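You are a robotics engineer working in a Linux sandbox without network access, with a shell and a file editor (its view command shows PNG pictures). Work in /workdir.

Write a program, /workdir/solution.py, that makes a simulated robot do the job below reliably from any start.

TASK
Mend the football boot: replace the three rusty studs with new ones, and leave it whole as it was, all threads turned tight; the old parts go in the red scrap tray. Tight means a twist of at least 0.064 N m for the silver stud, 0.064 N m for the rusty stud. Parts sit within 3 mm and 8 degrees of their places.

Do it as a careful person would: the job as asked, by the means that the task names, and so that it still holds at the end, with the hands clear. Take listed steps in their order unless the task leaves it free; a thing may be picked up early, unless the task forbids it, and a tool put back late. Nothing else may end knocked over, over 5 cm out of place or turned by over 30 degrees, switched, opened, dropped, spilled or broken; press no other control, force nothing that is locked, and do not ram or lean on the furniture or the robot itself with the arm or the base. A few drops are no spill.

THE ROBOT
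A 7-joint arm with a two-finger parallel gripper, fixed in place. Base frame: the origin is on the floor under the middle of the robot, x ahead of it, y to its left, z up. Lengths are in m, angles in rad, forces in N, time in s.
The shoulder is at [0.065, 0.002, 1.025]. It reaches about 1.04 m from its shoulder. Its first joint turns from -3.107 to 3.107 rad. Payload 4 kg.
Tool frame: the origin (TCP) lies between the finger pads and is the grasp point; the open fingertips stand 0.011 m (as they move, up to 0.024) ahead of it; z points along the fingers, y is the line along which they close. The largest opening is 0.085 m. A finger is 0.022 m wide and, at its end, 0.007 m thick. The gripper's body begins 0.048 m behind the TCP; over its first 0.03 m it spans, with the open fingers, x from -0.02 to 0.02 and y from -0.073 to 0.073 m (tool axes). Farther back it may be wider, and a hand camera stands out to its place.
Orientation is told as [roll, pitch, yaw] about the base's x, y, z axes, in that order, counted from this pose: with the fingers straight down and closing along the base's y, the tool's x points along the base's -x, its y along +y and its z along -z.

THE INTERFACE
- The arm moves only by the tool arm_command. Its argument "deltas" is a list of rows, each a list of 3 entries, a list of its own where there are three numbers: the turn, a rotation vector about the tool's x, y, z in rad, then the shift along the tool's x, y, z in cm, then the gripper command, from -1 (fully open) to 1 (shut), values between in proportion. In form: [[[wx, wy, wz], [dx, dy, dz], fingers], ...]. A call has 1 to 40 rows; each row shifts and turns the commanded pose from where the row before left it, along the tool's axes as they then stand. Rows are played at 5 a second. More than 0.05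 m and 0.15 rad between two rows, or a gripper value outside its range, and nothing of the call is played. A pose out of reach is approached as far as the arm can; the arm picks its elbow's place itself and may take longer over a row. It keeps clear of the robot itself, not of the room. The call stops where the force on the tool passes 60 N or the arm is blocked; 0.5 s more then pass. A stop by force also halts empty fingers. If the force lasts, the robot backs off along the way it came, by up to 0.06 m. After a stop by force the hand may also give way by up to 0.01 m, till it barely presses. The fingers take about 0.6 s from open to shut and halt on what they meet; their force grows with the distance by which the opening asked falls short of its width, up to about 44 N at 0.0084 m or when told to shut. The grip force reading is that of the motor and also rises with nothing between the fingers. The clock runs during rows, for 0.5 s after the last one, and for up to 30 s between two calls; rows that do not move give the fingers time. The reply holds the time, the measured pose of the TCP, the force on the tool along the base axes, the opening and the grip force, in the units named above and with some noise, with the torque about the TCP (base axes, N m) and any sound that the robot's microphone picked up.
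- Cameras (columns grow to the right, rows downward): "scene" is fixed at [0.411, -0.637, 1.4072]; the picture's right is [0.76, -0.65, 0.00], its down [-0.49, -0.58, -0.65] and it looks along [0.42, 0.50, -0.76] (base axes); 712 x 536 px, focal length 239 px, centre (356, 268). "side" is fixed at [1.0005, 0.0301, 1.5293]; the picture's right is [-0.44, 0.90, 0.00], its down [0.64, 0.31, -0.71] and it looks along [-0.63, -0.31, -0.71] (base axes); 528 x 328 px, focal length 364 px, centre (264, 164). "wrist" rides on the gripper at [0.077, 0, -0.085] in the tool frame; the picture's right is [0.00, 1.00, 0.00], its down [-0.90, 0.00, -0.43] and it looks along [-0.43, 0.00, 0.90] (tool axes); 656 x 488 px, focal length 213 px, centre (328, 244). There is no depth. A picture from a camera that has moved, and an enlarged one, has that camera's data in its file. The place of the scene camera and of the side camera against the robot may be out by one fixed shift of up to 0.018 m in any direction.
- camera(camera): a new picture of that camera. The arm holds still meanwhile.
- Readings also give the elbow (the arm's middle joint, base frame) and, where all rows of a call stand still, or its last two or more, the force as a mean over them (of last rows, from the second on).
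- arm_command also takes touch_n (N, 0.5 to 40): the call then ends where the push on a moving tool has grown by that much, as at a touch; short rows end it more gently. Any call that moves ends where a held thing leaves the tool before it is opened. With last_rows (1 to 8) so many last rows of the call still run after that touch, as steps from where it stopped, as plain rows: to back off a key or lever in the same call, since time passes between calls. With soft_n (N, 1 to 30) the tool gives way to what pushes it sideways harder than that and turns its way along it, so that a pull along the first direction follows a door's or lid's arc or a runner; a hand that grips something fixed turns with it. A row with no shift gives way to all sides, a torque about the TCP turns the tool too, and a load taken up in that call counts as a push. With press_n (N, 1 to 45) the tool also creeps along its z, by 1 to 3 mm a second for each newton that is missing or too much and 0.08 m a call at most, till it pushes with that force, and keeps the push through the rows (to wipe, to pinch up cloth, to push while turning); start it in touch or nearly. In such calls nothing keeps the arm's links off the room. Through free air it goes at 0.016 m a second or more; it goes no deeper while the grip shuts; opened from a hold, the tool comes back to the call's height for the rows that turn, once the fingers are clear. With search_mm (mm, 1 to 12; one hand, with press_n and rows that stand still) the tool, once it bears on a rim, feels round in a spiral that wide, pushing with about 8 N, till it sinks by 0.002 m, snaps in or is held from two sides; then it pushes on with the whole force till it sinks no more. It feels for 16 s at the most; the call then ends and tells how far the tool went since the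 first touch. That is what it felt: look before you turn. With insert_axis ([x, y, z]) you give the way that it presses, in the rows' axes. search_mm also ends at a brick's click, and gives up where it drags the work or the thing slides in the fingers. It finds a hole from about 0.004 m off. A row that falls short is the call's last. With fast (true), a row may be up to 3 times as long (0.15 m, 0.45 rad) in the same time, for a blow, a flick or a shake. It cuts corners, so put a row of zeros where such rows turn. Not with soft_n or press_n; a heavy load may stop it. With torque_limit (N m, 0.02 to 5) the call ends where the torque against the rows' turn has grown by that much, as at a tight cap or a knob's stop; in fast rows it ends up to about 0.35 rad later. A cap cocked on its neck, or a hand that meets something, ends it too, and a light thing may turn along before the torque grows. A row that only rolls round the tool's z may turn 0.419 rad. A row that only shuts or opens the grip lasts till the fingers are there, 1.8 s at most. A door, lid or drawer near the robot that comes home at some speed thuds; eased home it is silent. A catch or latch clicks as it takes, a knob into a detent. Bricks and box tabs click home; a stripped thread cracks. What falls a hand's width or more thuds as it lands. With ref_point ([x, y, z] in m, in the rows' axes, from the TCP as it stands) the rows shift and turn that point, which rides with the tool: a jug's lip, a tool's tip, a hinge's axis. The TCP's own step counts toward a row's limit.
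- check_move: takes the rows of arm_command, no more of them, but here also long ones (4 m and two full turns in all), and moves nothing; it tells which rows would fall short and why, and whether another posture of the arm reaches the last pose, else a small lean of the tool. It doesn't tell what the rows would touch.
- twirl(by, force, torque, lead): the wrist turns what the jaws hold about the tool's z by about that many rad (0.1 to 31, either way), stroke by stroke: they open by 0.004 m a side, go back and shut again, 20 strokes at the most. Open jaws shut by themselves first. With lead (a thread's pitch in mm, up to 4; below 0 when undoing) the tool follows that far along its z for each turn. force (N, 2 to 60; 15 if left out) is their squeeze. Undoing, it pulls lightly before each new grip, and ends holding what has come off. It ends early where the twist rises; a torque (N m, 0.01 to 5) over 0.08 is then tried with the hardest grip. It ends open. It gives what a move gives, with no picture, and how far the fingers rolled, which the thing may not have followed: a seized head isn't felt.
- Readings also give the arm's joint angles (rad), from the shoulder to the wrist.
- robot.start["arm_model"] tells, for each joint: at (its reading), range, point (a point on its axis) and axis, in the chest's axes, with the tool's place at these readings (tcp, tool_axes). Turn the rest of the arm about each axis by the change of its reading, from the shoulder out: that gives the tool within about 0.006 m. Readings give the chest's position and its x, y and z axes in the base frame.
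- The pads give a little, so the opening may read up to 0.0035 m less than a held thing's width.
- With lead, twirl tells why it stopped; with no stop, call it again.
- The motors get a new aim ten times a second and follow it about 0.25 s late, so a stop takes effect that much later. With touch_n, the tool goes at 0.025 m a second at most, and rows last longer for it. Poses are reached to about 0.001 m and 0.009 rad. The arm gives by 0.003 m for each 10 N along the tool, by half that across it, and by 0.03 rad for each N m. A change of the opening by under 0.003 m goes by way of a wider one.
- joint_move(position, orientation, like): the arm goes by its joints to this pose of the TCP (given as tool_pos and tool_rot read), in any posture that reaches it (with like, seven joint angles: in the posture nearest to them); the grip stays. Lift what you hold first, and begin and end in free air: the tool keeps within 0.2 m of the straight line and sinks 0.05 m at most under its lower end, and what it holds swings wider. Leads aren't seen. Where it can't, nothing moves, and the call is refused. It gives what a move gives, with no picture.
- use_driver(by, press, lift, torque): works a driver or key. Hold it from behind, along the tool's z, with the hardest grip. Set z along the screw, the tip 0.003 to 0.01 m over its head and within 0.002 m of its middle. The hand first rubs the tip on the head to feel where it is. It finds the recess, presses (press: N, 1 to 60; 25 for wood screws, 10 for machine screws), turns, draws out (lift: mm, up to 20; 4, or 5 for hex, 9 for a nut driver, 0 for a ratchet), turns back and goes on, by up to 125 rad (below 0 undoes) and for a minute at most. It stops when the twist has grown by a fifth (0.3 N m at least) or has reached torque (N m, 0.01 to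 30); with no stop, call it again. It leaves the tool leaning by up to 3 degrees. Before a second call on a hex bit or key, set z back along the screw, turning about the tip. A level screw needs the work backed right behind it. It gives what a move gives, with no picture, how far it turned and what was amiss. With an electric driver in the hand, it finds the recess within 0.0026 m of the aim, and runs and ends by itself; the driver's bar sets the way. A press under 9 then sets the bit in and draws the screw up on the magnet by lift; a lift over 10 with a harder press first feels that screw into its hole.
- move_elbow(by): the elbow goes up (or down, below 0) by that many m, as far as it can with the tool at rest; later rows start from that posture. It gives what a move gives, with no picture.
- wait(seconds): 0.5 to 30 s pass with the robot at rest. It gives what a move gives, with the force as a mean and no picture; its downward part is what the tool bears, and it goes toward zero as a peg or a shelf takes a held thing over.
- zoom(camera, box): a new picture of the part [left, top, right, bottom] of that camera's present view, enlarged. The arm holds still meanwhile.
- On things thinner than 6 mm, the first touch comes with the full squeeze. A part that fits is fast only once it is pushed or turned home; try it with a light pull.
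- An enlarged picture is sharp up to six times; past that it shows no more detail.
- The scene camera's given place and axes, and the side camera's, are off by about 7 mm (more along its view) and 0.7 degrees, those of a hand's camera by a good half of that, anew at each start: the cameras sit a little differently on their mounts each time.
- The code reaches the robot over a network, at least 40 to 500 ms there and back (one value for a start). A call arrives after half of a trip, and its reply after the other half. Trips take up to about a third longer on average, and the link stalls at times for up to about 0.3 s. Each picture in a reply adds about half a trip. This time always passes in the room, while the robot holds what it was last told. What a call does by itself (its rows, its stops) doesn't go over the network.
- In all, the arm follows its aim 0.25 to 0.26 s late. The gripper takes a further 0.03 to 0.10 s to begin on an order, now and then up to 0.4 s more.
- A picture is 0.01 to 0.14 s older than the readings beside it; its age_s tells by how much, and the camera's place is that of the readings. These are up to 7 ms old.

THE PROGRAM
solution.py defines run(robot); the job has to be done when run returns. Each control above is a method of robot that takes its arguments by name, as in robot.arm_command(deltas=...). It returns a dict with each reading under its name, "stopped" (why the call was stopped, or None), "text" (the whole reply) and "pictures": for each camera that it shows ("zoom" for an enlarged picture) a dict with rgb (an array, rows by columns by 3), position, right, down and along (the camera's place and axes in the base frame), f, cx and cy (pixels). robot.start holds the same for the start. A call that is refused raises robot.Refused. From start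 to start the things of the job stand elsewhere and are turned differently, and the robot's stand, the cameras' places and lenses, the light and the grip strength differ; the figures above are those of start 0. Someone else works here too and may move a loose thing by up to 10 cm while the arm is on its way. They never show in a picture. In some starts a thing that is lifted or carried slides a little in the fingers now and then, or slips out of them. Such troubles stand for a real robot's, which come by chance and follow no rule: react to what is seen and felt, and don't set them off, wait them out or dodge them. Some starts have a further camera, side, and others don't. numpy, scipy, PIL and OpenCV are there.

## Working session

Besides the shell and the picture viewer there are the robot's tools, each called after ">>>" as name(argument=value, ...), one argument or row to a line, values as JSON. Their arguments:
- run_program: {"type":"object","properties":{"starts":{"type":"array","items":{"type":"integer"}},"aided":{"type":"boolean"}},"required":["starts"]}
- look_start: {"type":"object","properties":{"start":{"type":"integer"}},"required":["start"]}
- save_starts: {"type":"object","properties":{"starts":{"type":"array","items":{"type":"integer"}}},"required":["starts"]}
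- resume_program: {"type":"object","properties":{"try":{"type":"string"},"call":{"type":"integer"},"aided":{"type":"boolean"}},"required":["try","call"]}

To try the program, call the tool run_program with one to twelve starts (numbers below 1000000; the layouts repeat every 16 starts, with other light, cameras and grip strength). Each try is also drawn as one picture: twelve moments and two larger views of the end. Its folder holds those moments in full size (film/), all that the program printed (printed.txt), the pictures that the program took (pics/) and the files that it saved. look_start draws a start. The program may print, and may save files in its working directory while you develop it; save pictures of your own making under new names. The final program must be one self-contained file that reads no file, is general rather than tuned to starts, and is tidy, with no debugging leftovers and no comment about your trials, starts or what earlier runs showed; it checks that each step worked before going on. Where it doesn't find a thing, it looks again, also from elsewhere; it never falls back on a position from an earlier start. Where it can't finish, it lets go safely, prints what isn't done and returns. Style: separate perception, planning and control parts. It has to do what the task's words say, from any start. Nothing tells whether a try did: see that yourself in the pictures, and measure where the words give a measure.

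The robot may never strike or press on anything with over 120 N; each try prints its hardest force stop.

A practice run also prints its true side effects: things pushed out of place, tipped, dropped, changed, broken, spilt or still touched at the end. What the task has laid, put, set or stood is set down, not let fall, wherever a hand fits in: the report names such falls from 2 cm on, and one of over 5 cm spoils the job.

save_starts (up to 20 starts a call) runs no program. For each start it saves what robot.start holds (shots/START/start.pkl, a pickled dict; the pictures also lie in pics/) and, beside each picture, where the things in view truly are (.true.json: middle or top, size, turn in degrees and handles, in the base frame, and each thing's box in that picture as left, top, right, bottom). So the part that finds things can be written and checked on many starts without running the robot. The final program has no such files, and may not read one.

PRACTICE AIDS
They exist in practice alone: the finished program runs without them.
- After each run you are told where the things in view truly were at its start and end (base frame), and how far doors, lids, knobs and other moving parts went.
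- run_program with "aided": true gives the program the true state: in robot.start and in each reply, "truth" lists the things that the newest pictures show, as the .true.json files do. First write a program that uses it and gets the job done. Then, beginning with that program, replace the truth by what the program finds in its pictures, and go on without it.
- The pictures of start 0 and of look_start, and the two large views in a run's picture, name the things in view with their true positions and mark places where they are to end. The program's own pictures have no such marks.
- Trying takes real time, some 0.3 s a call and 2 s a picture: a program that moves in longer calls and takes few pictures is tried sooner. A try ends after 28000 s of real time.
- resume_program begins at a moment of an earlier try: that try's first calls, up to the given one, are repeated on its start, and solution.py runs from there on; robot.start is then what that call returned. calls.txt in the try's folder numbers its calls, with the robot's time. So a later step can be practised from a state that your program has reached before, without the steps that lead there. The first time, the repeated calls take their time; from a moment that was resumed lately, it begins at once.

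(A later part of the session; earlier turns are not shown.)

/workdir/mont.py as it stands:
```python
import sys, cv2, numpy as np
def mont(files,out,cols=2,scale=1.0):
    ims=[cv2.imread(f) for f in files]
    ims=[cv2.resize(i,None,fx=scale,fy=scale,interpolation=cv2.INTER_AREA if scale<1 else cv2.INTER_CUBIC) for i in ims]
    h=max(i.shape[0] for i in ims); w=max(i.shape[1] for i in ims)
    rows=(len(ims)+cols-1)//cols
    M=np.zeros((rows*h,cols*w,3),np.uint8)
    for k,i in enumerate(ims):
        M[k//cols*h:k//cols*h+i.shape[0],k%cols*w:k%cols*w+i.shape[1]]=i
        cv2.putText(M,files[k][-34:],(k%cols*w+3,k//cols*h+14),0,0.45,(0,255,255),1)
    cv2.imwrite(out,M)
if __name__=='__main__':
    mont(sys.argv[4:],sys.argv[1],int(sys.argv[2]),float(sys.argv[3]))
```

```bash
cd /workdir; mkdir -p dev; cat > dev/base.py <<'E'
import math, pickle, json
import numpy as np, cv2
from scipy.spatial.transform import Rotation as Rot
R0=np.diag([-1.,1.,-1.])
def rot_of(rpy): return Rot.from_euler('xyz',rpy).as_matrix()@R0
def rpy_of(R): return Rot.from_matrix(R@R0).as_euler('xyz')
def down(yaw): return rot_of([0,0,yaw])
class A:
    def __init__(s,robot):
        s.r=robot; s.last=robot.start; s.g=-1.; s.n=0
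    @property
    def p(s): return np.array(s.last['tool_pos'],float)
    @property
    def R(s): return rot_of(s.last['tool_rot'])
    def call(s,name,quiet=False,**kw):
        o=getattr(s.r,name)(**kw)
        if 'tool_pos' in o: s.last=o
        if not quiet:
            k={a:b for a,b in kw.items() if a!='deltas'}
            print('>>',name,k,'|',' ; '.join(l for l in o['text'].split('\n') if not l.startswith(('chest','elbow'))), '| pics',list(o.get('pictures',{})))
        return o
    def rows(s,p,R,g=None,step=0.04,turn=0.14,n=None):
        g=s.g if g is None else g
        p0,Ra=s.p,s.R
        rv=Rot.from_matrix(Ra.T@R).as_rotvec()
        n=n or max(1,math.ceil(np.linalg.norm(p-p0)/step),math.ceil(np.linalg.norm(rv)/turn))
        out=[]
        for i in range(n):
            Ri=Ra@Rot.from_rotvec(rv*i/n).as_matrix()
            out.append([(rv/n).tolist(),(100*Ri.T@(p-p0)/n).tolist(),float(g)])
        return out
    def move(s,p,R=None,g=None,step=0.04,turn=0.14,quiet=False,**kw):
        R=s.R if R is None else R
        rows=s.rows(np.array(p,float),R,g,step,turn)
        if g is not None: s.g=g
        for i in range(0,len(rows),40):
            o=s.call('arm_command',quiet=quiet,deltas=rows[i:i+40],**kw)
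        return o
    def grip(s,g,n=1,**kw):
        s.g=g
        return s.call('arm_command',deltas=[[[0,0,0],[0,0,0],g]]*n,**kw)
    def width(s,w,**kw): return s.grip(1-2*w/0.085,**kw)
    def pic(s,cam='wrist'):
        return s.call('camera',quiet=True,camera=cam)['pictures'][cam]
    def zoom(s,box,cam='wrist'):
        return s.call('zoom',quiet=True,camera=cam,box=[float(b) for b in box])['pictures']['zoom']
    def zoom_at(s,pic,P,half=55,cam='wrist'):
        u,v=proj(pic,P); h,w=pic['rgb'].shape[:2]; hv=half*h/w
        u=min(max(u,half),w-half); v=min(max(v,hv),h-hv)
        return s.zoom([u-half,v-hv,u+half,v+hv],cam)
def proj(c,P):
    d=np.asarray(P,float)-c['position']; z=d@c['along']
    return np.stack([c['cx']+c['f']*(d@c['right'])/z,c['cy']+c['f']*(d@c['down'])/z],-1)
def things(o,name): return [t for t in o['truth'] if t['name']==name] if isinstance(o['truth'],list) else o['truth']
E
cat > dev/e1.py <<'E'
def run(robot):
    a=A(robot)
    print(type(robot.start['truth']), str(robot.start['truth'])[:600])
    T=robot.start['truth']
    if isinstance(T,dict): T=T['things']
    rusty=[np.array(t['centre']) for t in T if t['name']=='rusty stud']
    loose=[t for t in T if t['name']=='silver stud' and t['centre'][2]<0.8]
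    c=np.mean(rusty,0)
    yaw=math.atan2(c[1],c[0])
    a.move(np.r_[c[:2],1.08],down(yaw))
    p=a.pic()
    a.move(np.r_[rusty[0][:2],0.95],down(yaw))
    p=a.pic(); z=a.zoom_at(p,rusty[0]); print({k:(v if k!='rgb' else v.shape) for k,v in z.items()})
    a.move(np.r_[rusty[0][:2],0.91],down(yaw))
    p=a.pic(); z=a.zoom_at(p,rusty[0])
    for t in loose:
        P=np.array(t['centre']); print(t)
        a.move(np.r_[a.p[:2],1.0])
        a.move(np.r_[P[:2],1.0],down(yaw))
        if t['tilt']>0:
            for dy in (0,1.0):
                a.move(np.r_[P[:2],P[2]+0.035],down(yaw+dy))
                p=a.pic(); z=a.zoom_at(p,P)
        else:
            a.move(np.r_[P[:2],0.96],down(yaw))
            p=a.pic(); z=a.zoom_at(p,P)
E
cat dev/base.py dev/e1.py > solution.py
```

```text
(no output)
```

>>> run_program(
  starts=[5],
  aided=true,
)

```text
start 5: the program ran to its end; ended at 28 s after 26 calls; force stops 0; side effects: none; picture: runs/003_start5/film.png
truly, at the start (base frame, m): silver stud middle [0.409, -0.474, 0.766], turned 8.0 degrees; silver stud middle [0.132, -0.704, 0.749], turned 136.0 degrees; silver stud middle [0.178, -0.395, 0.766], turned -79.0 degrees; silver stud middle [0.298, -0.472, 0.887], turned -135.0 degrees; silver stud middle [0.402, -0.312, 0.887], turned -135.0 degrees; silver stud middle [0.431, -0.34, 0.887], turned -135.0 degrees; rusty stud middle [0.303, -0.397, 0.887], turned -135.0 degrees; rusty stud middle [0.346, -0.44, 0.887], turned -135.0 degrees; rusty stud middle [0.269, -0.443, 0.887], turned -135.0 degrees; scrap tray top [0.516, -0.198, 0.758], turned -135.0 degrees; football boot middle [0.35, -0.392, 0.817], turned -135.0 degrees
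truly, at the end (base frame, m): silver stud middle [0.409, -0.474, 0.766], turned 8.0 degrees; silver stud middle [0.132, -0.704, 0.749], turned 136.0 degrees; silver stud middle [0.178, -0.395, 0.766], turned -79.0 degrees; silver stud middle [0.298, -0.472, 0.887], turned -135.0 degrees; silver stud middle [0.402, -0.312, 0.887], turned -135.0 degrees; silver stud middle [0.431, -0.34, 0.887], turned -135.0 degrees; rusty stud middle [0.303, -0.397, 0.887], turned -135.0 degrees; rusty stud middle [0.346, -0.44, 0.887], turned -135.0 degrees; rusty stud middle [0.269, -0.443, 0.887], turned -135.0 degrees; scrap tray top [0.516, -0.198, 0.758], turned -135.0 degrees; football boot middle [0.35, -0.392, 0.817], turned -135.0 degrees; boot kit board middle [0.336, -0.378, 0.752], turned -135.0 degrees; black heel top piece middle [0.106, -0.753, 0.759], turned -45.0 degrees; red scrap tray middle [0.516, -0.198, 0.768], turned -135.0 degrees
arm_command {} | clock: 14.7 ; tool_pos: [0.1713, -0.6695, 0.9984] ; tool_rot: [0.002, -0.002, -0.953] ; wrist_force: [0.9, 0.0, -0.5] ; torque: [-0.03, -0.02, 0.0] ; grip_width: 0.0853 ; gripper_force: 0.1 ; joint angles: [-1.389, 1.147, 0.688, 0.051, -0.675, 1.953, -2.67] ; out of reach, approached as far as the arm can: row 9 (row 9: joint 4 at its end (1 is at the shoulder); short by 0.017 m and 0.0 rad) ; joints allow a turn about the tool's z of: [0.349, -5.585] | pics []
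>> arm_command {} | clock: 17.0 ; tool_pos: [0.1345, -0.7055, 0.7846] ; tool_rot: [0.002, -0.003, -0.944] ; wrist_force: [0.4, 0.1, -0.9] ; torque: [0.01, 0.0, 0.02] ; grip_width: 0.0853 ; gripper_force: 0.2 ; joint angles: [-1.33, 1.283, 0.651, 0.525, -0.63, 1.433, -2.443] ; joints allow a turn about the tool's z of: [0.698, -5.76] | pics []
>> arm_command {} | clock: 19.8 ; tool_pos: [0.1313, -0.7027, 0.7842] ; tool_rot: [0.002, 0.0, 0.056] ; wrist_force: [-0.3, -0.6, 0.2] ; torque: [-0.01, -0.02, -0.01] ; grip_width: 0.0853 ; gripper_force: 0.1 ; joint angles: [-1.344, 1.267, 0.569, 0.545, -0.548, 1.412, -1.456] ; joints allow a turn about the tool's z of: [1.571, -4.712] | pics []
{'name': 'silver stud', 'centre': [0.178, -0.395, 0.766], 'size': [0.019, 0.019, 0.024], 'yaw': -79.0, 'tilt': 0, 'foot_top_z': [0.754, 0.778]}
>> arm_command {} | clock: 22.9 ; tool_pos: [0.134, -0.7004, 0.9308] ; tool_rot: [-0.005, 0.003, 0.052] ; wrist_force: [0.2, -0.4, 0.2] ; torque: [0.01, 0.01, -0.01] ; grip_width: 0.0853 ; gripper_force: 0.1 ; joint angles: [-1.452, 1.25, 0.607, 0.038, -0.597, 1.855, -1.613] ; out of reach, approached as far as the arm can: row 5 (row 5: joint 4 at its end (1 is at the shoulder); short by 0.034 m and 0.0 rad) ; joints allow a turn about the tool's z of: [1.396, -4.538] | pics []
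>> arm_command {} | clock: 26.9 ; tool_pos: [0.18, -0.3953, 0.9999] ; tool_rot: [-0.002, 0.006, -0.948] ; wrist_force: [-0.9, 0.8, 0.0] ; torque: [0.0, -0.03, 0.03] ; grip_width: 0.0853 ; gripper_force: 0.0 ; joint angles: [-0.552, 0.414, 1.037, 1.682, -0.368, 1.264, -2.423] ; joints allow a turn about the tool's z of: [1.396, -5.934] | pics []
>> arm_command {} | clock: 27.8 ; tool_pos: [0.1787, -0.3944, 0.9586] ; tool_rot: [0.0, -0.001, -0.948] ; wrist_force: [0.1, -1.3, 0.4] ; torque: [0.01, 0.01, -0.01] ; grip_width: 0.0853 ; gripper_force: 0.2 ; joint angles: [-0.578, 0.456, 1.009, 1.777, -0.422, 1.143, -2.368] ; joints allow a turn about the tool's z of: [1.396, -6.283] | pics []
```

```bash
cd /workdir; ls runs/003_start5 runs/003_start5/pics; head -c 3500 runs/003_start5/printed.txt; cat runs/003_start5/calls.txt | cut -c1-150 | head -30
```

```text
runs/003_start5:
calls.txt
film
film.png
pics
printed.txt
solution.py

runs/003_start5/pics:
000_scene.json
000_scene.png
000_side.json
000_side.png
000_wrist.json
000_wrist.png
002_wrist.json
002_wrist.png
004_wrist.json
004_wrist.png
005_zoom.json
005_zoom.png
008_wrist.json
008_wrist.png
009_zoom.json
009_zoom.png
013_wrist.json
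013_wrist.png
014_zoom.json
014_zoom.png
020_wrist.json
020_wrist.png
021_zoom.json
021_zoom.png
023_wrist.json
023_wrist.png
024_zoom.json
024_zoom.png
029_wrist.json
029_wrist.png
030_zoom.json
030_zoom.png
<class 'list'> [{'name': 'silver stud', 'centre': [0.409, -0.474, 0.766], 'size': [0.019, 0.019, 0.024], 'yaw': 8.0, 'tilt': 0, 'foot_top_z': [0.754, 0.778]}, {'name': 'silver stud', 'centre': [0.132, -0.704, 0.749], 'size': [0.019, 0.019, 0.024], 'yaw': 136.0, 'tilt': 90, 'foot_top_z': [0.738, 0.761]}, {'name': 'silver stud', 'centre': [0.178, -0.395, 0.766], 'size': [0.019, 0.019, 0.024], 'yaw': -79.0, 'tilt': 0, 'foot_top_z': [0.754, 0.778]}, {'name': 'silver stud', 'centre': [0.298, -0.472, 0.887], 'size': [0.019, 0.019, 0.024], 'yaw': -135.0, 'tilt': 0, 'foot_top_z': [0.875, 0.899]}, {'name': 'silver st
>> arm_command {} | clock: 2.3 ; tool_pos: [0.3047, -0.4255, 1.0795] ; tool_rot: [-0.002, 0.0, -0.948] ; wrist_force: [-1.0, 0.5, -0.1] ; torque: [0.0, -0.01, 0.0] ; grip_width: 0.0853 ; gripper_force: 0.1 ; joint angles: [-0.571, 0.508, 0.853, 1.216, -0.375, 1.574, -2.733] ; joints allow a turn about the tool's z of: [0.698, -6.283] | pics []
>> arm_command {} | clock: 4.1 ; tool_pos: [0.3055, -0.3968, 0.9496] ; tool_rot: [0.0, 0.0, -0.946] ; wrist_force: [-0.4, 0.2, -0.2] ; torque: [0.02, 0.02, -0.01] ; grip_width: 0.0853 ; gripper_force: 0.0 ; joint angles: [-0.492, 0.55, 0.827, 1.604, -0.429, 1.182, -2.676] ; joints allow a turn about the tool's z of: [1.047, -6.283] | pics []
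{'position': array([ 0.2607, -0.3346,  1.035 ]), 'right': array([0.812 , 0.5837, 0.0012]), 'down': array([ 0.5263, -0.7328,  0.4313]), 'along': array([ 0.2526, -0.3496, -0.9022]), 'f': 1268.4, 'cx': 346.5, 'cy': 210.9, 'age_s': 0.051, 'rgb': (488, 656, 3)}
>> arm_command {} | clock: 5.6 ; tool_pos: [0.3023, -0.399, 0.91] ; tool_rot: [0.0, 0.002, -0.948] ; wrist_force: [0.6, 0.6, 0.0] ; torque: [-0.03, -0.02, 0.0] ; grip_width: 0.0853 ; gripper_force: 0.1 ; joint angles: [-0.517, 0.6, 0.801, 1.665, -0.476, 1.086, -2.628] ; joints allow a turn about the tool's z of: [0.873, -6.283] | pics []
{'name': 'silver stud', 'centre': [0.409, -0.474, 0.766], 'size': [0.019, 0.019, 0.024], 'yaw': 8.0, 'tilt': 0, 'foot_top_z': [0.754, 0.778]}
>> arm_command {} | clock: 7.7 ; tool_pos: [0.3028, -0.3987, 1.0015] ; tool_rot: [0.0, 0.0, -0.948] ; wrist_force: [-0.2, -0.3, -0.2] ; torque: [0.05, -0.03, 0.02] ; grip_width: 0.0853 ; gripper_force: 0.0 ; joint angles: [-0.476, 0.499, 0.867, 1.503, -0.387, 1.318, -2.707] ; joints allow a turn about the tool's z of: [0.873, -6.283] | pics []
>> arm_command {} | clock: 9.1 ; tool_pos: [0.4068, -0.4749, 0.9985] ; tool_rot: [-0.002, 0.003, -0.948] ; wrist_force: [0.6, -0.2, 0.1] ; torque: [0.01, 0.0, -0.01] ; grip_width: 0.0853 ; gripper_force: 0.0 ; joint angles: [-0.613, 0.789, 0.796, 0.983, -0.529, 1.552, -2.841] ; joints allow a turn about the tool's z of: [0.349, -6.283] | pics []
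>> arm_command {} | clock: 10.0 ; tool_pos: [0.4099, -0.4739, 0.9612] ; tool_rot: [0.0, -0.002, -0.953] ; wrist_force: [-0.6, -0.7, 0.1] ; torque: [0.02, -0.05, -0.04] ; grip_width: 0.0853 ; gripper_force: 0.1 ; joint angles: [-0.59, 0.81, 0.789, 1.073, -0.545, 1.449, -2.826] ; joints allow a turn about the tool's z of: [0.349, -6.283] | pics []
{'name': 'silver stud', 'centre': [0.132, -0.704, 0.749], 'size': [0.019, 0.019, 0.024], 'yaw': 136.0, 'tilt': 90, 'foot_top_z': [0.738, 0.761]}
>> arm_command {} | clock: 11.5 ; tool_pos: [0.4102, -0.4738, 0.9986] ; tool_rot: [0.0, -0.003, -0.955] ; wrist_force: [-0.6, -0.1, 0.2] ; torque: [0.04, 0.03, 0.01] ; grip_width: 0.0853 ; gripper_force: 0.2 ; joint angles: [-0.604, 0.785, 0.798, 0.988, -0.532, 1.543,1 2.3 s arm_command
2 2.5 s camera
3 4.1 s arm_command
4 4.3 s camera
5 4.6 s zoom
6 5.6 s arm_command
7 5.8 s camera
8 6.1 s zoom
9 7.7 s arm_command
10 9.1 s arm_command
11 10.0 s arm_command
12 10.2 s camera
13 10.4 s zoom
14 11.5 s arm_command
15 14.7 s arm_command
16 17.0 s arm_command
17 17.2 s camera
18 17.4 s zoom
19 19.8 s arm_command
20 20.0 s camera
21 20.3 s zoom
22 22.9 s arm_command
23 26.9 s arm_command
24 27.8 s arm_command
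25 28.0 s camera
26 28.2 s zoom
```

```bash
cd /workdir; P=runs/003_start5/pics; python3 mont.py v/a.png 3 1 $P/002_wrist.png $P/008_wrist.png $P/009_zoom.png $P/014_zoom.png $P/021_zoom.png $P/024_zoom.png
```

```text
(no output)
```

View /workdir/v/a.png

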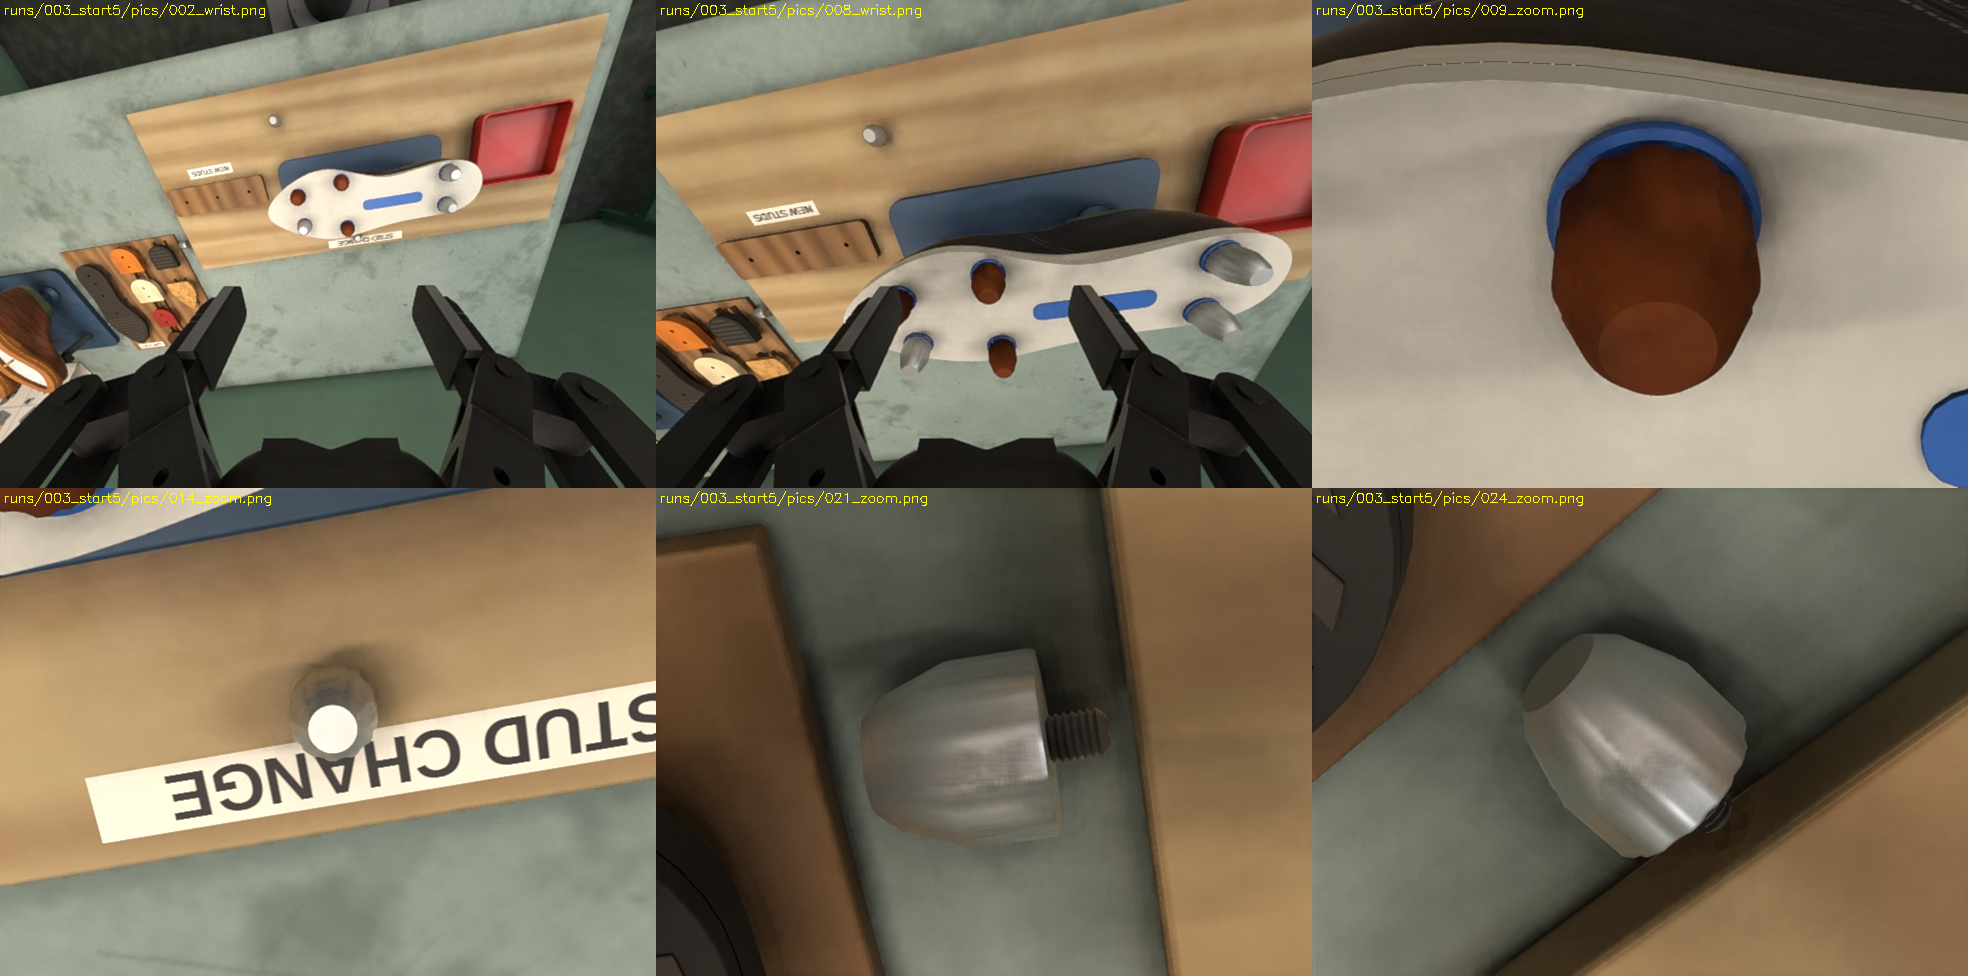

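```bash
cd /workdir; python3 - <<'E'
import re
s=open('dev/base.py').read()
s=s.replace("if not l.startswith(('chest','elbow'))), '| pics',list(o.get('pictures',{})))","if not l.startswith(('chest','elbow','joint angles','joints allow'))).replace('tool_','').replace('wrist_',''))")
s+='''
def goto(a,p,R=None,g=None,**kw):
    a.move(p,R,g,quiet=True,**kw)
    return a.move(p,R,g,**kw)
def studs(o): return ' '.join(f"{t['name'][0]}{t['centre']}y{t['yaw']}t{t['tilt']}" for t in o['truth'] if 'stud' in t['name'])
'''
open('dev/base.py','w').write(s)
E
cat > dev/e2.py <<'E'
def run(robot):
    a=A(robot)
    T=robot.start['truth']
    rusty=[np.array(t['centre']) for t in T if t['name']=='rusty stud']
    loose=[t for t in T if t['name']=='silver stud' and t['centre'][2]<0.8]
    P=rusty[0]
    yaw=math.atan2(P[1],P[0]); R=down(yaw)
    a.move(np.r_[P[:2],1.0],R,g=1-2*0.034/0.085)
    goto(a,np.r_[P[:2],0.93],R)
    goto(a,np.r_[P[:2],0.908],R,step=0.01)
    p=a.pic(); a.zoom_at(p,P)
    a.grip(1)
    p=a.pic(); a.zoom_at(p,P)
    for i in range(4):
        o=a.call('twirl',by=-12,force=30,lead=-1.0)
        print(o['text'], list(o))
        p=a.pic(); z=a.zoom_at(p,P); print(studs(a.last))
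        if 'off' in o['text']: break
E
cat dev/base.py dev/e2.py > solution.py
```

```text
(no output)
```

>>> run_program(
  starts=[0],
  aided=true,
)

```text
start 0: the program ran to its end; ended at 236 s after 22 calls; force stops 0; side effects: boot old0 is still touched; picture: runs/004_start0/film.png
truly, at the start (base frame, m): silver stud middle [0.374, -0.445, 0.766], turned 108.0 degrees; silver stud middle [0.619, -0.475, 0.766], turned -112.0 degrees; silver stud middle [0.416, -0.664, 0.766], turned 81.0 degrees; silver stud middle [0.474, -0.507, 0.887], turned -135.0 degrees; silver stud middle [0.579, -0.347, 0.887], turned -135.0 degrees; silver stud middle [0.607, -0.375, 0.887], turned -135.0 degrees; rusty stud middle [0.48, -0.432, 0.887], turned -135.0 degrees; rusty stud middle [0.523, -0.475, 0.887], turned -135.0 degrees; rusty stud middle [0.446, -0.479, 0.887], turned -135.0 degrees; scrap tray top [0.693, -0.233, 0.758], turned -135.0 degrees
truly, at the end (base frame, m): silver stud middle [0.374, -0.445, 0.766], turned 108.0 degrees; silver stud middle [0.619, -0.475, 0.766], turned -112.0 degrees; silver stud middle [0.416, -0.664, 0.766], turned 81.0 degrees; silver stud middle [0.472, -0.504, 0.887], turned -136.0 degrees; silver stud middle [0.578, -0.345, 0.887], turned -136.0 degrees; silver stud middle [0.606, -0.374, 0.887], turned -136.0 degrees; rusty stud middle [0.478, -0.429, 0.897], turned 39.0 degrees; rusty stud middle [0.521, -0.472, 0.887], turned -136.0 degrees; rusty stud middle [0.444, -0.475, 0.887], turned -136.0 degrees; scrap tray top [0.693, -0.233, 0.758], turned -135.0 degrees; football boot middle [0.525, -0.425, 0.817], turned -136.0 degrees; boot kit board middle [0.513, -0.414, 0.752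], turned -135.0 degrees; red scrap tray middle [0.693, -0.233, 0.768], turned -135.0 degrees; black heel top piece middle [0.283, -0.788, 0.759], turned -45.0 degrees
3.8 ; pos: [0.4784, -0.4296, 0.9138] ; rot: [-0.007, 0.033, -2.435] ; force: [-0.9, 0.3, 0.1] ; mean force: [0.25, -0.08, 0.07] ; torque: [0.0, 0.01, -0.02] ; grip_width: 0.028 ; gripper_force: 0.1 ; fingers rolled: -12.008 ; strokes: 5
clock: 213.8
tool_pos: [0.4784, -0.4296, 0.9138]
tool_rot: [-0.007, 0.033, -2.435]
wrist_force: [-0.9, 0.3, 0.1]
mean force: [0.25, -0.08, 0.07]
torque: [0.0, 0.01, -0.02]
grip_width: 0.028
gripper_force: 0.1
joint angles: [1.819, -1.159, 1.717, 1.107, 1.108, 1.616, 0.939]
elbow: [0.1645, -0.3665, 1.2003]
chest position: [-0.0001, 0.0001, 1.0248]
chest axes: [[1.0, 0.0, 0.0], [0.0, 1.0, 0.0], [0.0, 0.0, 1.0]]
fingers rolled: -12.008
strokes: 5 ['stopped', 'text', 'clock', 'tool_pos', 'tool_rot', 'wrist_force', 'mean force', 'torque', 'grip_width', 'gripper_force', 'joint angles', 'elbow', 'chest position', 'chest axes', 'fingers rolled', 'strokes', 'truth', 'pictures']
s[0.374, -0.445, 0.766]y108.0t0 s[0.619, -0.475, 0.766]y-112.0t0 s[0.416, -0.664, 0.766]y81.0t0 s[0.472, -0.504, 0.887]y-136.0t0 s[0.578, -0.346, 0.887]y-136.0t0 s[0.606, -0.374, 0.887]y-136.0t0 r[0.479, -0.429, 0.892]y120.0t0 r[0.521, -0.473, 0.887]y-136.0t0 r[0.444, -0.476, 0.887]y-136.0t0
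>> twirl {'by': -12, 'force': 30, 'lead': -1.0} | clock: 235.5 ; pos: [0.477, -0.4291, 0.919] ; rot: [0.033, 0.0, -0.695] ; force: [0.8, 0.6, -0.6] ; torque: [-0.01, -0.01, 0.02] ; grip_width: 0.0187 ; gripper_force: 43.1 ; fingers rolled: -4.887 ; strokes: 3 ; stopped: it has come off its thread and is still held
clock: 235.5
tool_pos: [0.477, -0.4291, 0.919]
tool_rot: [0.033, 0.0, -0.695]
wrist_force: [0.8, 0.6, -0.6]
torque: [-0.01, -0.01, 0.02]
grip_width: 0.0187
gripper_force: 43.1
joint angles: [1.817, -1.244, 1.527, 1.107, 1.265, 1.737, 2.628]
elbow: [0.1661, -0.3825, 1.1647]
chest position: [-0.0001, 0.0001, 1.0248]
chest axes: [[1.0, 0.0, 0.0], [0.0, 1.0, 0.0], [0.0, 0.0, 1.0]]
fingers rolled: -4.887
strokes: 3
stopped: it has come off its thread and is still held ['stopped', 'text', 'clock', 'tool_pos', 'tool_rot', 'wrist_force', 'torque', 'grip_width', 'gripper_force', 'joint angles', 'elbow', 'chest position', 'chest axes', 'fingers rolled', 'strokes', 'truth', 'pictures']
s[0.374, -0.445, 0.766]y108.0t0 s[0.619, -0.475, 0.766]y-112.0t0 s[0.416, -0.664, 0.766]y81.0t0 s[0.472, -0.504, 0.887]y-136.0t0 s[0.578, -0.345, 0.887]y-136.0t0 s[0.606, -0.374, 0.887]y-136.0t0 r[0.478, -0.429, 0.897]y39.0t4 r[0.521, -0.472, 0.887]y-136.0t0 r[0.444, -0.475, 0.887]y-136.0t0
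```

```bash
cd /workdir; grep -E '^(>>|s\[)' runs/004_start0/printed.txt | cut -c1-420; ls runs/004_start0/pics/*.png; P=runs/004_start0/pics; python3 mont.py v/a.png 3 0.8 $(ls $P/*zoom.png)
```

```text
>> arm_command {} | clock: 4.0 ; pos: [0.481, -0.4302, 1.0015] ; rot: [-0.002, 0.0, -0.73] ; force: [0.1, 0.6, 0.0] ; torque: [-0.01, 0.02, 0.0] ; grip_width: 0.0344 ; gripper_force: 0.1
>> arm_command {} | clock: 6.8 ; pos: [0.4799, -0.432, 0.9295] ; rot: [0.005, 0.002, -0.73] ; force: [-0.6, -0.1, -0.7] ; torque: [-0.02, 0.03, 0.01] ; grip_width: 0.0344 ; gripper_force: 0.1
>> arm_command {} | clock: 9.0 ; pos: [0.4811, -0.4317, 0.9085] ; rot: [-0.004, 0.003, -0.732] ; force: [-0.4, 0.2, -1.4] ; torque: [0.01, 0.01, 0.02] ; grip_width: 0.0344 ; gripper_force: 0.1
>> arm_command {} | clock: 10.6 ; pos: [0.4807, -0.4322, 0.9084] ; rot: [-0.004, 0.003, -0.732] ; force: [-0.6, -1.3, 0.9] ; mean force: [-0.52, -0.51, 0.15] ; torque: [0.02, 0.06, 0.02] ; grip_width: 0.0189 ; gripper_force: 43.9
>> twirl {'by': -12, 'force': 30, 'lead': -1.0} | clock: 78.1 ; pos: [0.4796, -0.4316, 0.9103] ; rot: [0.007, -0.002, -1.297] ; force: [-0.5, -0.1, -0.1] ; mean force: [0.11, -0.01, 0.04] ; torque: [0.0, -0.01, -0.01] ; grip_width: 0.028 ; gripper_force: 0.0 ; fingers rolled: -12.008 ; strokes: 5
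s[0.374, -0.445, 0.766]y108.0t0 s[0.619, -0.475, 0.766]y-112.0t0 s[0.416, -0.664, 0.766]y81.0t0 s[0.474, -0.507, 0.887]y-135.0t0 s[0.579, -0.347, 0.887]y-135.0t0 s[0.607, -0.375, 0.887]y-135.0t0 r[0.48, -0.432, 0.889]y-168.0t0 r[0.523, -0.475, 0.887]y-135.0t0 r[0.446, -0.478, 0.887]y-135.0t0
>> twirl {'by': -12, 'force': 30, 'lead': -1.0} | clock: 146.4 ; pos: [0.4794, -0.4307, 0.912] ; rot: [0.014, 0.014, -1.871] ; force: [0.0, 0.6, 0.5] ; mean force: [0.01, -0.03, 0.06] ; torque: [0.01, 0.01, -0.01] ; grip_width: 0.028 ; gripper_force: 0.1 ; fingers rolled: -12.008 ; strokes: 5
s[0.374, -0.445, 0.766]y108.0t0 s[0.619, -0.475, 0.766]y-112.0t0 s[0.416, -0.664, 0.766]y81.0t0 s[0.473, -0.506, 0.887]y-135.0t0 s[0.579, -0.346, 0.887]y-135.0t0 s[0.607, -0.375, 0.887]y-135.0t0 r[0.479, -0.431, 0.89]y158.0t0 r[0.522, -0.474, 0.887]y-135.0t0 r[0.445, -0.477, 0.887]y-135.0t0
>> twirl {'by': -12, 'force': 30, 'lead': -1.0} | clock: 213.8 ; pos: [0.4784, -0.4296, 0.9138] ; rot: [-0.007, 0.033, -2.435] ; force: [-0.9, 0.3, 0.1] ; mean force: [0.25, -0.08, 0.07] ; torque: [0.0, 0.01, -0.02] ; grip_width: 0.028 ; gripper_force: 0.1 ; fingers rolled: -12.008 ; strokes: 5
s[0.374, -0.445, 0.766]y108.0t0 s[0.619, -0.475, 0.766]y-112.0t0 s[0.416, -0.664, 0.766]y81.0t0 s[0.472, -0.504, 0.887]y-136.0t0 s[0.578, -0.346, 0.887]y-136.0t0 s[0.606, -0.374, 0.887]y-136.0t0 r[0.479, -0.429, 0.892]y120.0t0 r[0.521, -0.473, 0.887]y-136.0t0 r[0.444, -0.476, 0.887]y-136.0t0
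>> twirl {'by': -12, 'force': 30, 'lead': -1.0} | clock: 235.5 ; pos: [0.477, -0.4291, 0.919] ; rot: [0.033, 0.0, -0.695] ; force: [0.8, 0.6, -0.6] ; torque: [-0.01, -0.01, 0.02] ; grip_width: 0.0187 ; gripper_force: 43.1 ; fingers rolled: -4.887 ; strokes: 3 ; stopped: it has come off its thread and is still held
s[0.374, -0.445, 0.766]y108.0t0 s[0.619, -0.475, 0.766]y-112.0t0 s[0.416, -0.664, 0.766]y81.0t0 s[0.472, -0.504, 0.887]y-136.0t0 s[0.578, -0.345, 0.887]y-136.0t0 s[0.606, -0.374, 0.887]y-136.0t0 r[0.478, -0.429, 0.897]y39.0t4 r[0.521, -0.472, 0.887]y-136.0t0 r[0.444, -0.475, 0.887]y-136.0t0
runs/004_start0/pics/000_scene.png
runs/004_start0/pics/000_side.png
runs/004_start0/pics/000_wrist.png
runs/004_start0/pics/007_wrist.png
runs/004_start0/pics/008_zoom.png
runs/004_start0/pics/011_wrist.png
runs/004_start0/pics/012_zoom.png
runs/004_start0/pics/015_wrist.png
runs/004_start0/pics/016_zoom.png
runs/004_start0/pics/019_wrist.png
runs/004_start0/pics/020_zoom.png
runs/004_start0/pics/023_wrist.png
runs/004_start0/pics/024_zoom.png
runs/004_start0/pics/027_wrist.png
runs/004_start0/pics/028_zoom.png
```

View /workdir/v/a.png

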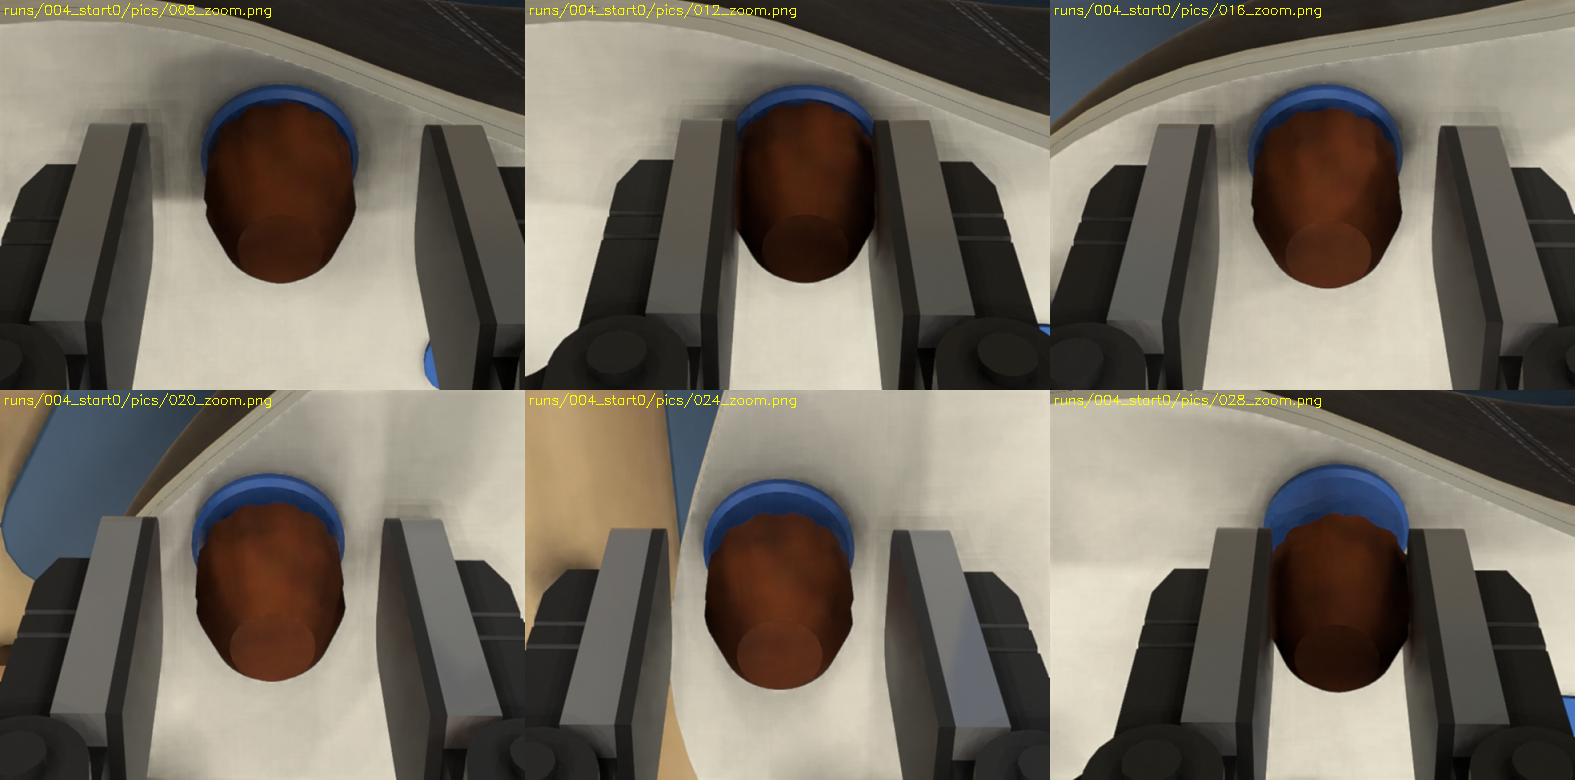

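```bash
cd /workdir; cat >> dev/base.py <<'E'
def err(a,p,R): return np.round(1000*(a.p-p),1).tolist(), np.round(1000*Rot.from_matrix(a.R@R.T).as_rotvec()).tolist()
def fine(a,p,R,n=4,show=True,tol=0.0003):
    p=np.array(p,float)
    for i in range(n):
        a.move(p,R,quiet=True)
        if show: print('   fine',err(a,p,R))
        if np.linalg.norm(a.p-p)<tol and np.linalg.norm(Rot.from_matrix(a.R@R.T).as_rotvec())<0.005: break
E
cat > dev/e3.py <<'E'
def run(robot):
    a=A(robot); a.g=1
    T=robot.start['truth']
    P=np.array([0.478,-0.429,0.887]); R=down(-0.7)
    a.move(a.p+[0,0,0.03])
    p=a.pic(); a.zoom_at(p,P-[0,0,0.005])
    tray=np.array([0.693,-0.233,0.758])
    a.move(np.r_[tray[:2],0.95],R)
    a.move(np.r_[tray[:2],0.81],R)
    a.move(np.r_[tray[:2],0.78],R,step=0.004,touch_n=3)
    a.width(0.03); 
    p=a.pic(); a.zoom_at(p,tray)
    a.move(np.r_[tray[:2],0.95],R)
    print(studs(a.last))
    a.move(np.r_[P[:2],0.95],R)
    fine(a,np.r_[P[:2],0.93],R,n=6,tol=0.0001)
    for i in range(3):
        a.call('arm_command',quiet=True,deltas=[[[0,0,0],[0,0,0],a.g]]); print('zero',err(a,np.r_[P[:2],0.93],R))
    for i in range(6):
        a.call('arm_command',quiet=True,deltas=[[[0,0,0],[0.03,0,0],a.g]]); print('x .3',err(a,np.r_[P[:2],0.93],R))
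    for i in range(6):
        a.call('arm_command',quiet=True,deltas=[[[0,0,0],[0,0.03,0],a.g]]); print('y .3',err(a,np.r_[P[:2],0.93],R))
    fine(a,np.r_[P[:2],0.91],R,n=6,tol=0.0001)
    p=a.pic(); a.zoom_at(p,P-[0,0,0.005])
    S=np.array([0.374,-0.445,0.766])
    a.move(np.r_[P[:2],0.97],R)
    R=down(-0.785)
    a.move(np.r_[S[:2],0.97],R)
    a.width(0.034)
    fine(a,np.r_[S[:2],0.82],R)
    fine(a,np.r_[S[:2],0.787],R)
    p=a.pic(); a.zoom_at(p,S)
    a.grip(1)
    p=a.pic(); a.zoom_at(p,S); print(studs(a.last))
    a.move(np.r_[S[:2],0.97],R)
    a.move(np.r_[P[:2],0.97],R)
    fine(a,np.r_[P[:2],0.922],R)
    p=a.pic(); a.zoom_at(p,P); print(studs(a.last))
E
cat dev/base.py dev/e3.py > solution.py
```

```text
(no output)
```

>>> resume_program(
  try="004_start0",
  call=22,
  aided=true,
)

```text
start 0: the program ran to its end; ended at 291 s after 62 calls; force stops 0; side effects: boot stud0 is still touched; picture: runs/005_start0/film.png
truly, at the start (base frame, m): silver stud middle [0.374, -0.445, 0.766], turned 108.0 degrees; silver stud middle [0.619, -0.475, 0.766], turned -112.0 degrees; silver stud middle [0.416, -0.664, 0.766], turned 81.0 degrees; silver stud middle [0.474, -0.507, 0.887], turned -135.0 degrees; silver stud middle [0.579, -0.347, 0.887], turned -135.0 degrees; silver stud middle [0.607, -0.375, 0.887], turned -135.0 degrees; rusty stud middle [0.48, -0.432, 0.887], turned -135.0 degrees; rusty stud middle [0.523, -0.475, 0.887], turned -135.0 degrees; rusty stud middle [0.446, -0.479, 0.887], turned -135.0 degrees; scrap tray top [0.693, -0.233, 0.758], turned -135.0 degrees
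truly, at the end (base frame, m): silver stud middle [0.478, -0.429, 0.901], turned 108.0 degrees; silver stud middle [0.619, -0.475, 0.766], turned -112.0 degrees; silver stud middle [0.416, -0.664, 0.766], turned 81.0 degrees; silver stud middle [0.472, -0.504, 0.887], turned -136.0 degrees; silver stud middle [0.578, -0.345, 0.887], turned -136.0 degrees; silver stud middle [0.606, -0.374, 0.887], turned -136.0 degrees; rusty stud middle [0.693, -0.233, 0.77], turned 36.0 degrees; rusty stud middle [0.521, -0.473, 0.887], turned -136.0 degrees; rusty stud middle [0.444, -0.475, 0.887], turned -136.0 degrees; scrap tray top [0.693, -0.234, 0.758], turned -135.0 degrees; football boot middle [0.525, -0.425, 0.817], turned -136.0 degrees; boot kit board middle [0.513, -0.414, 0.752], turned -135.0 degrees; red scrap tray middle [0.693, -0.234, 0.768], turned -135.0 degrees; black heel top piece middle [0.283, -0.788, 0.759], turned -45.0 degrees
ine ([0.3, -0.6, -0.3], [-2.0, 1.0, -7.0])
   fine ([-0.5, 0.1, -0.1], [-2.0, 1.0, 2.0])
   fine ([-0.5, 0.2, -0.2], [-2.0, 1.0, 2.0])
   fine ([0.4, -0.6, 1.0], [5.0, -5.0, 2.0])
   fine ([0.3, 1.0, -0.1], [-2.0, 1.0, -7.0])
>> arm_command {} | clock: 273.7 ; pos: [0.4777, -0.4282, 0.9706] ; rot: [0.0, 0.002, -0.698] ; force: [-0.1, 0.5, -0.9] ; torque: [0.0, 0.0, 0.01] ; grip_width: 0.0302 ; gripper_force: 0.1
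>> arm_command {} | clock: 274.9 ; pos: [0.3748, -0.4449, 0.9694] ; rot: [0.0, -0.003, -0.784] ; force: [0.5, 0.1, -0.4] ; torque: [0.01, 0.03, -0.04] ; grip_width: 0.0302 ; gripper_force: 0.0
>> arm_command {} | clock: 275.8 ; pos: [0.3742, -0.4455, 0.9683] ; rot: [-0.002, -0.002, -0.787] ; force: [-0.9, -0.1, 0.0] ; mean force: [0.06, -0.03, 0.1] ; torque: [0.0, 0.0, 0.01] ; grip_width: 0.0341 ; gripper_force: 0.0
   fine ([0.5, -0.7, 0.3], [-1.0, 1.0, 6.0])
   fine ([-0.3, 0.1, 0.5], [-1.0, 1.0, -2.0])
   fine ([-0.3, -0.1, 0.7], [6.0, -6.0, -2.0])
   fine ([0.0, 0.1, -0.9], [-1.0, 1.0, -2.0])
   fine ([1.0, 0.7, 0.2], [-3.0, -0.0, 7.0])
   fine ([0.0, -0.3, 0.3], [-3.0, 0.0, -2.0])
   fine ([-0.7, 0.0, -0.5], [-3.0, 0.0, -2.0])
   fine ([0.2, -0.4, 0.1], [10.0, -0.0, -2.0])
>> arm_command {} | clock: 285.5 ; pos: [0.3741, -0.4454, 0.7871] ; rot: [0.007, 0.007, -0.787] ; force: [1.0, 0.0, -0.1] ; mean force: [-0.01, -0.06, 0.16] ; torque: [-0.03, -0.01, 0.02] ; grip_width: 0.0186 ; gripper_force: 44.0
s[0.374, -0.445, 0.766]y108.0t1 s[0.619, -0.475, 0.766]y-112.0t0 s[0.416, -0.664, 0.766]y81.0t0 s[0.472, -0.504, 0.887]y-136.0t0 s[0.578, -0.345, 0.887]y-136.0t0 s[0.606, -0.374, 0.887]y-136.0t0 r[0.693, -0.233, 0.77]y36.0t0 r[0.521, -0.473, 0.887]y-136.0t0 r[0.444, -0.475, 0.887]y-136.0t0
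>> arm_command {} | clock: 287.7 ; pos: [0.3744, -0.4446, 0.9696] ; rot: [-0.004, -0.002, -0.787] ; force: [0.0, 0.9, -1.2] ; torque: [0.02, -0.01, 0.0] ; grip_width: 0.0186 ; gripper_force: 44.0
>> arm_command {} | clock: 289.0 ; pos: [0.4779, -0.4279, 0.9701] ; rot: [-0.002, -0.002, -0.782] ; force: [0.3, 0.1, -1.4] ; torque: [0.03, -0.04, 0.02] ; grip_width: 0.0186 ; gripper_force: 43.7
   fine ([0.0, -0.1, 1.1], [5.0, -5.0, 3.0])
   fine ([0.0, 0.1, 0.1], [-1.0, 1.0, 3.0])
s[0.478, -0.429, 0.901]y108.0t2 s[0.619, -0.475, 0.766]y-112.0t0 s[0.416, -0.664, 0.766]y81.0t0 s[0.472, -0.504, 0.887]y-136.0t0 s[0.578, -0.345, 0.887]y-136.0t0 s[0.606, -0.374, 0.887]y-136.0t0 r[0.693, -0.233, 0.77]y36.0t0 r[0.521, -0.473, 0.887]y-136.0t0 r[0.444, -0.475, 0.887]y-136.0t0
```

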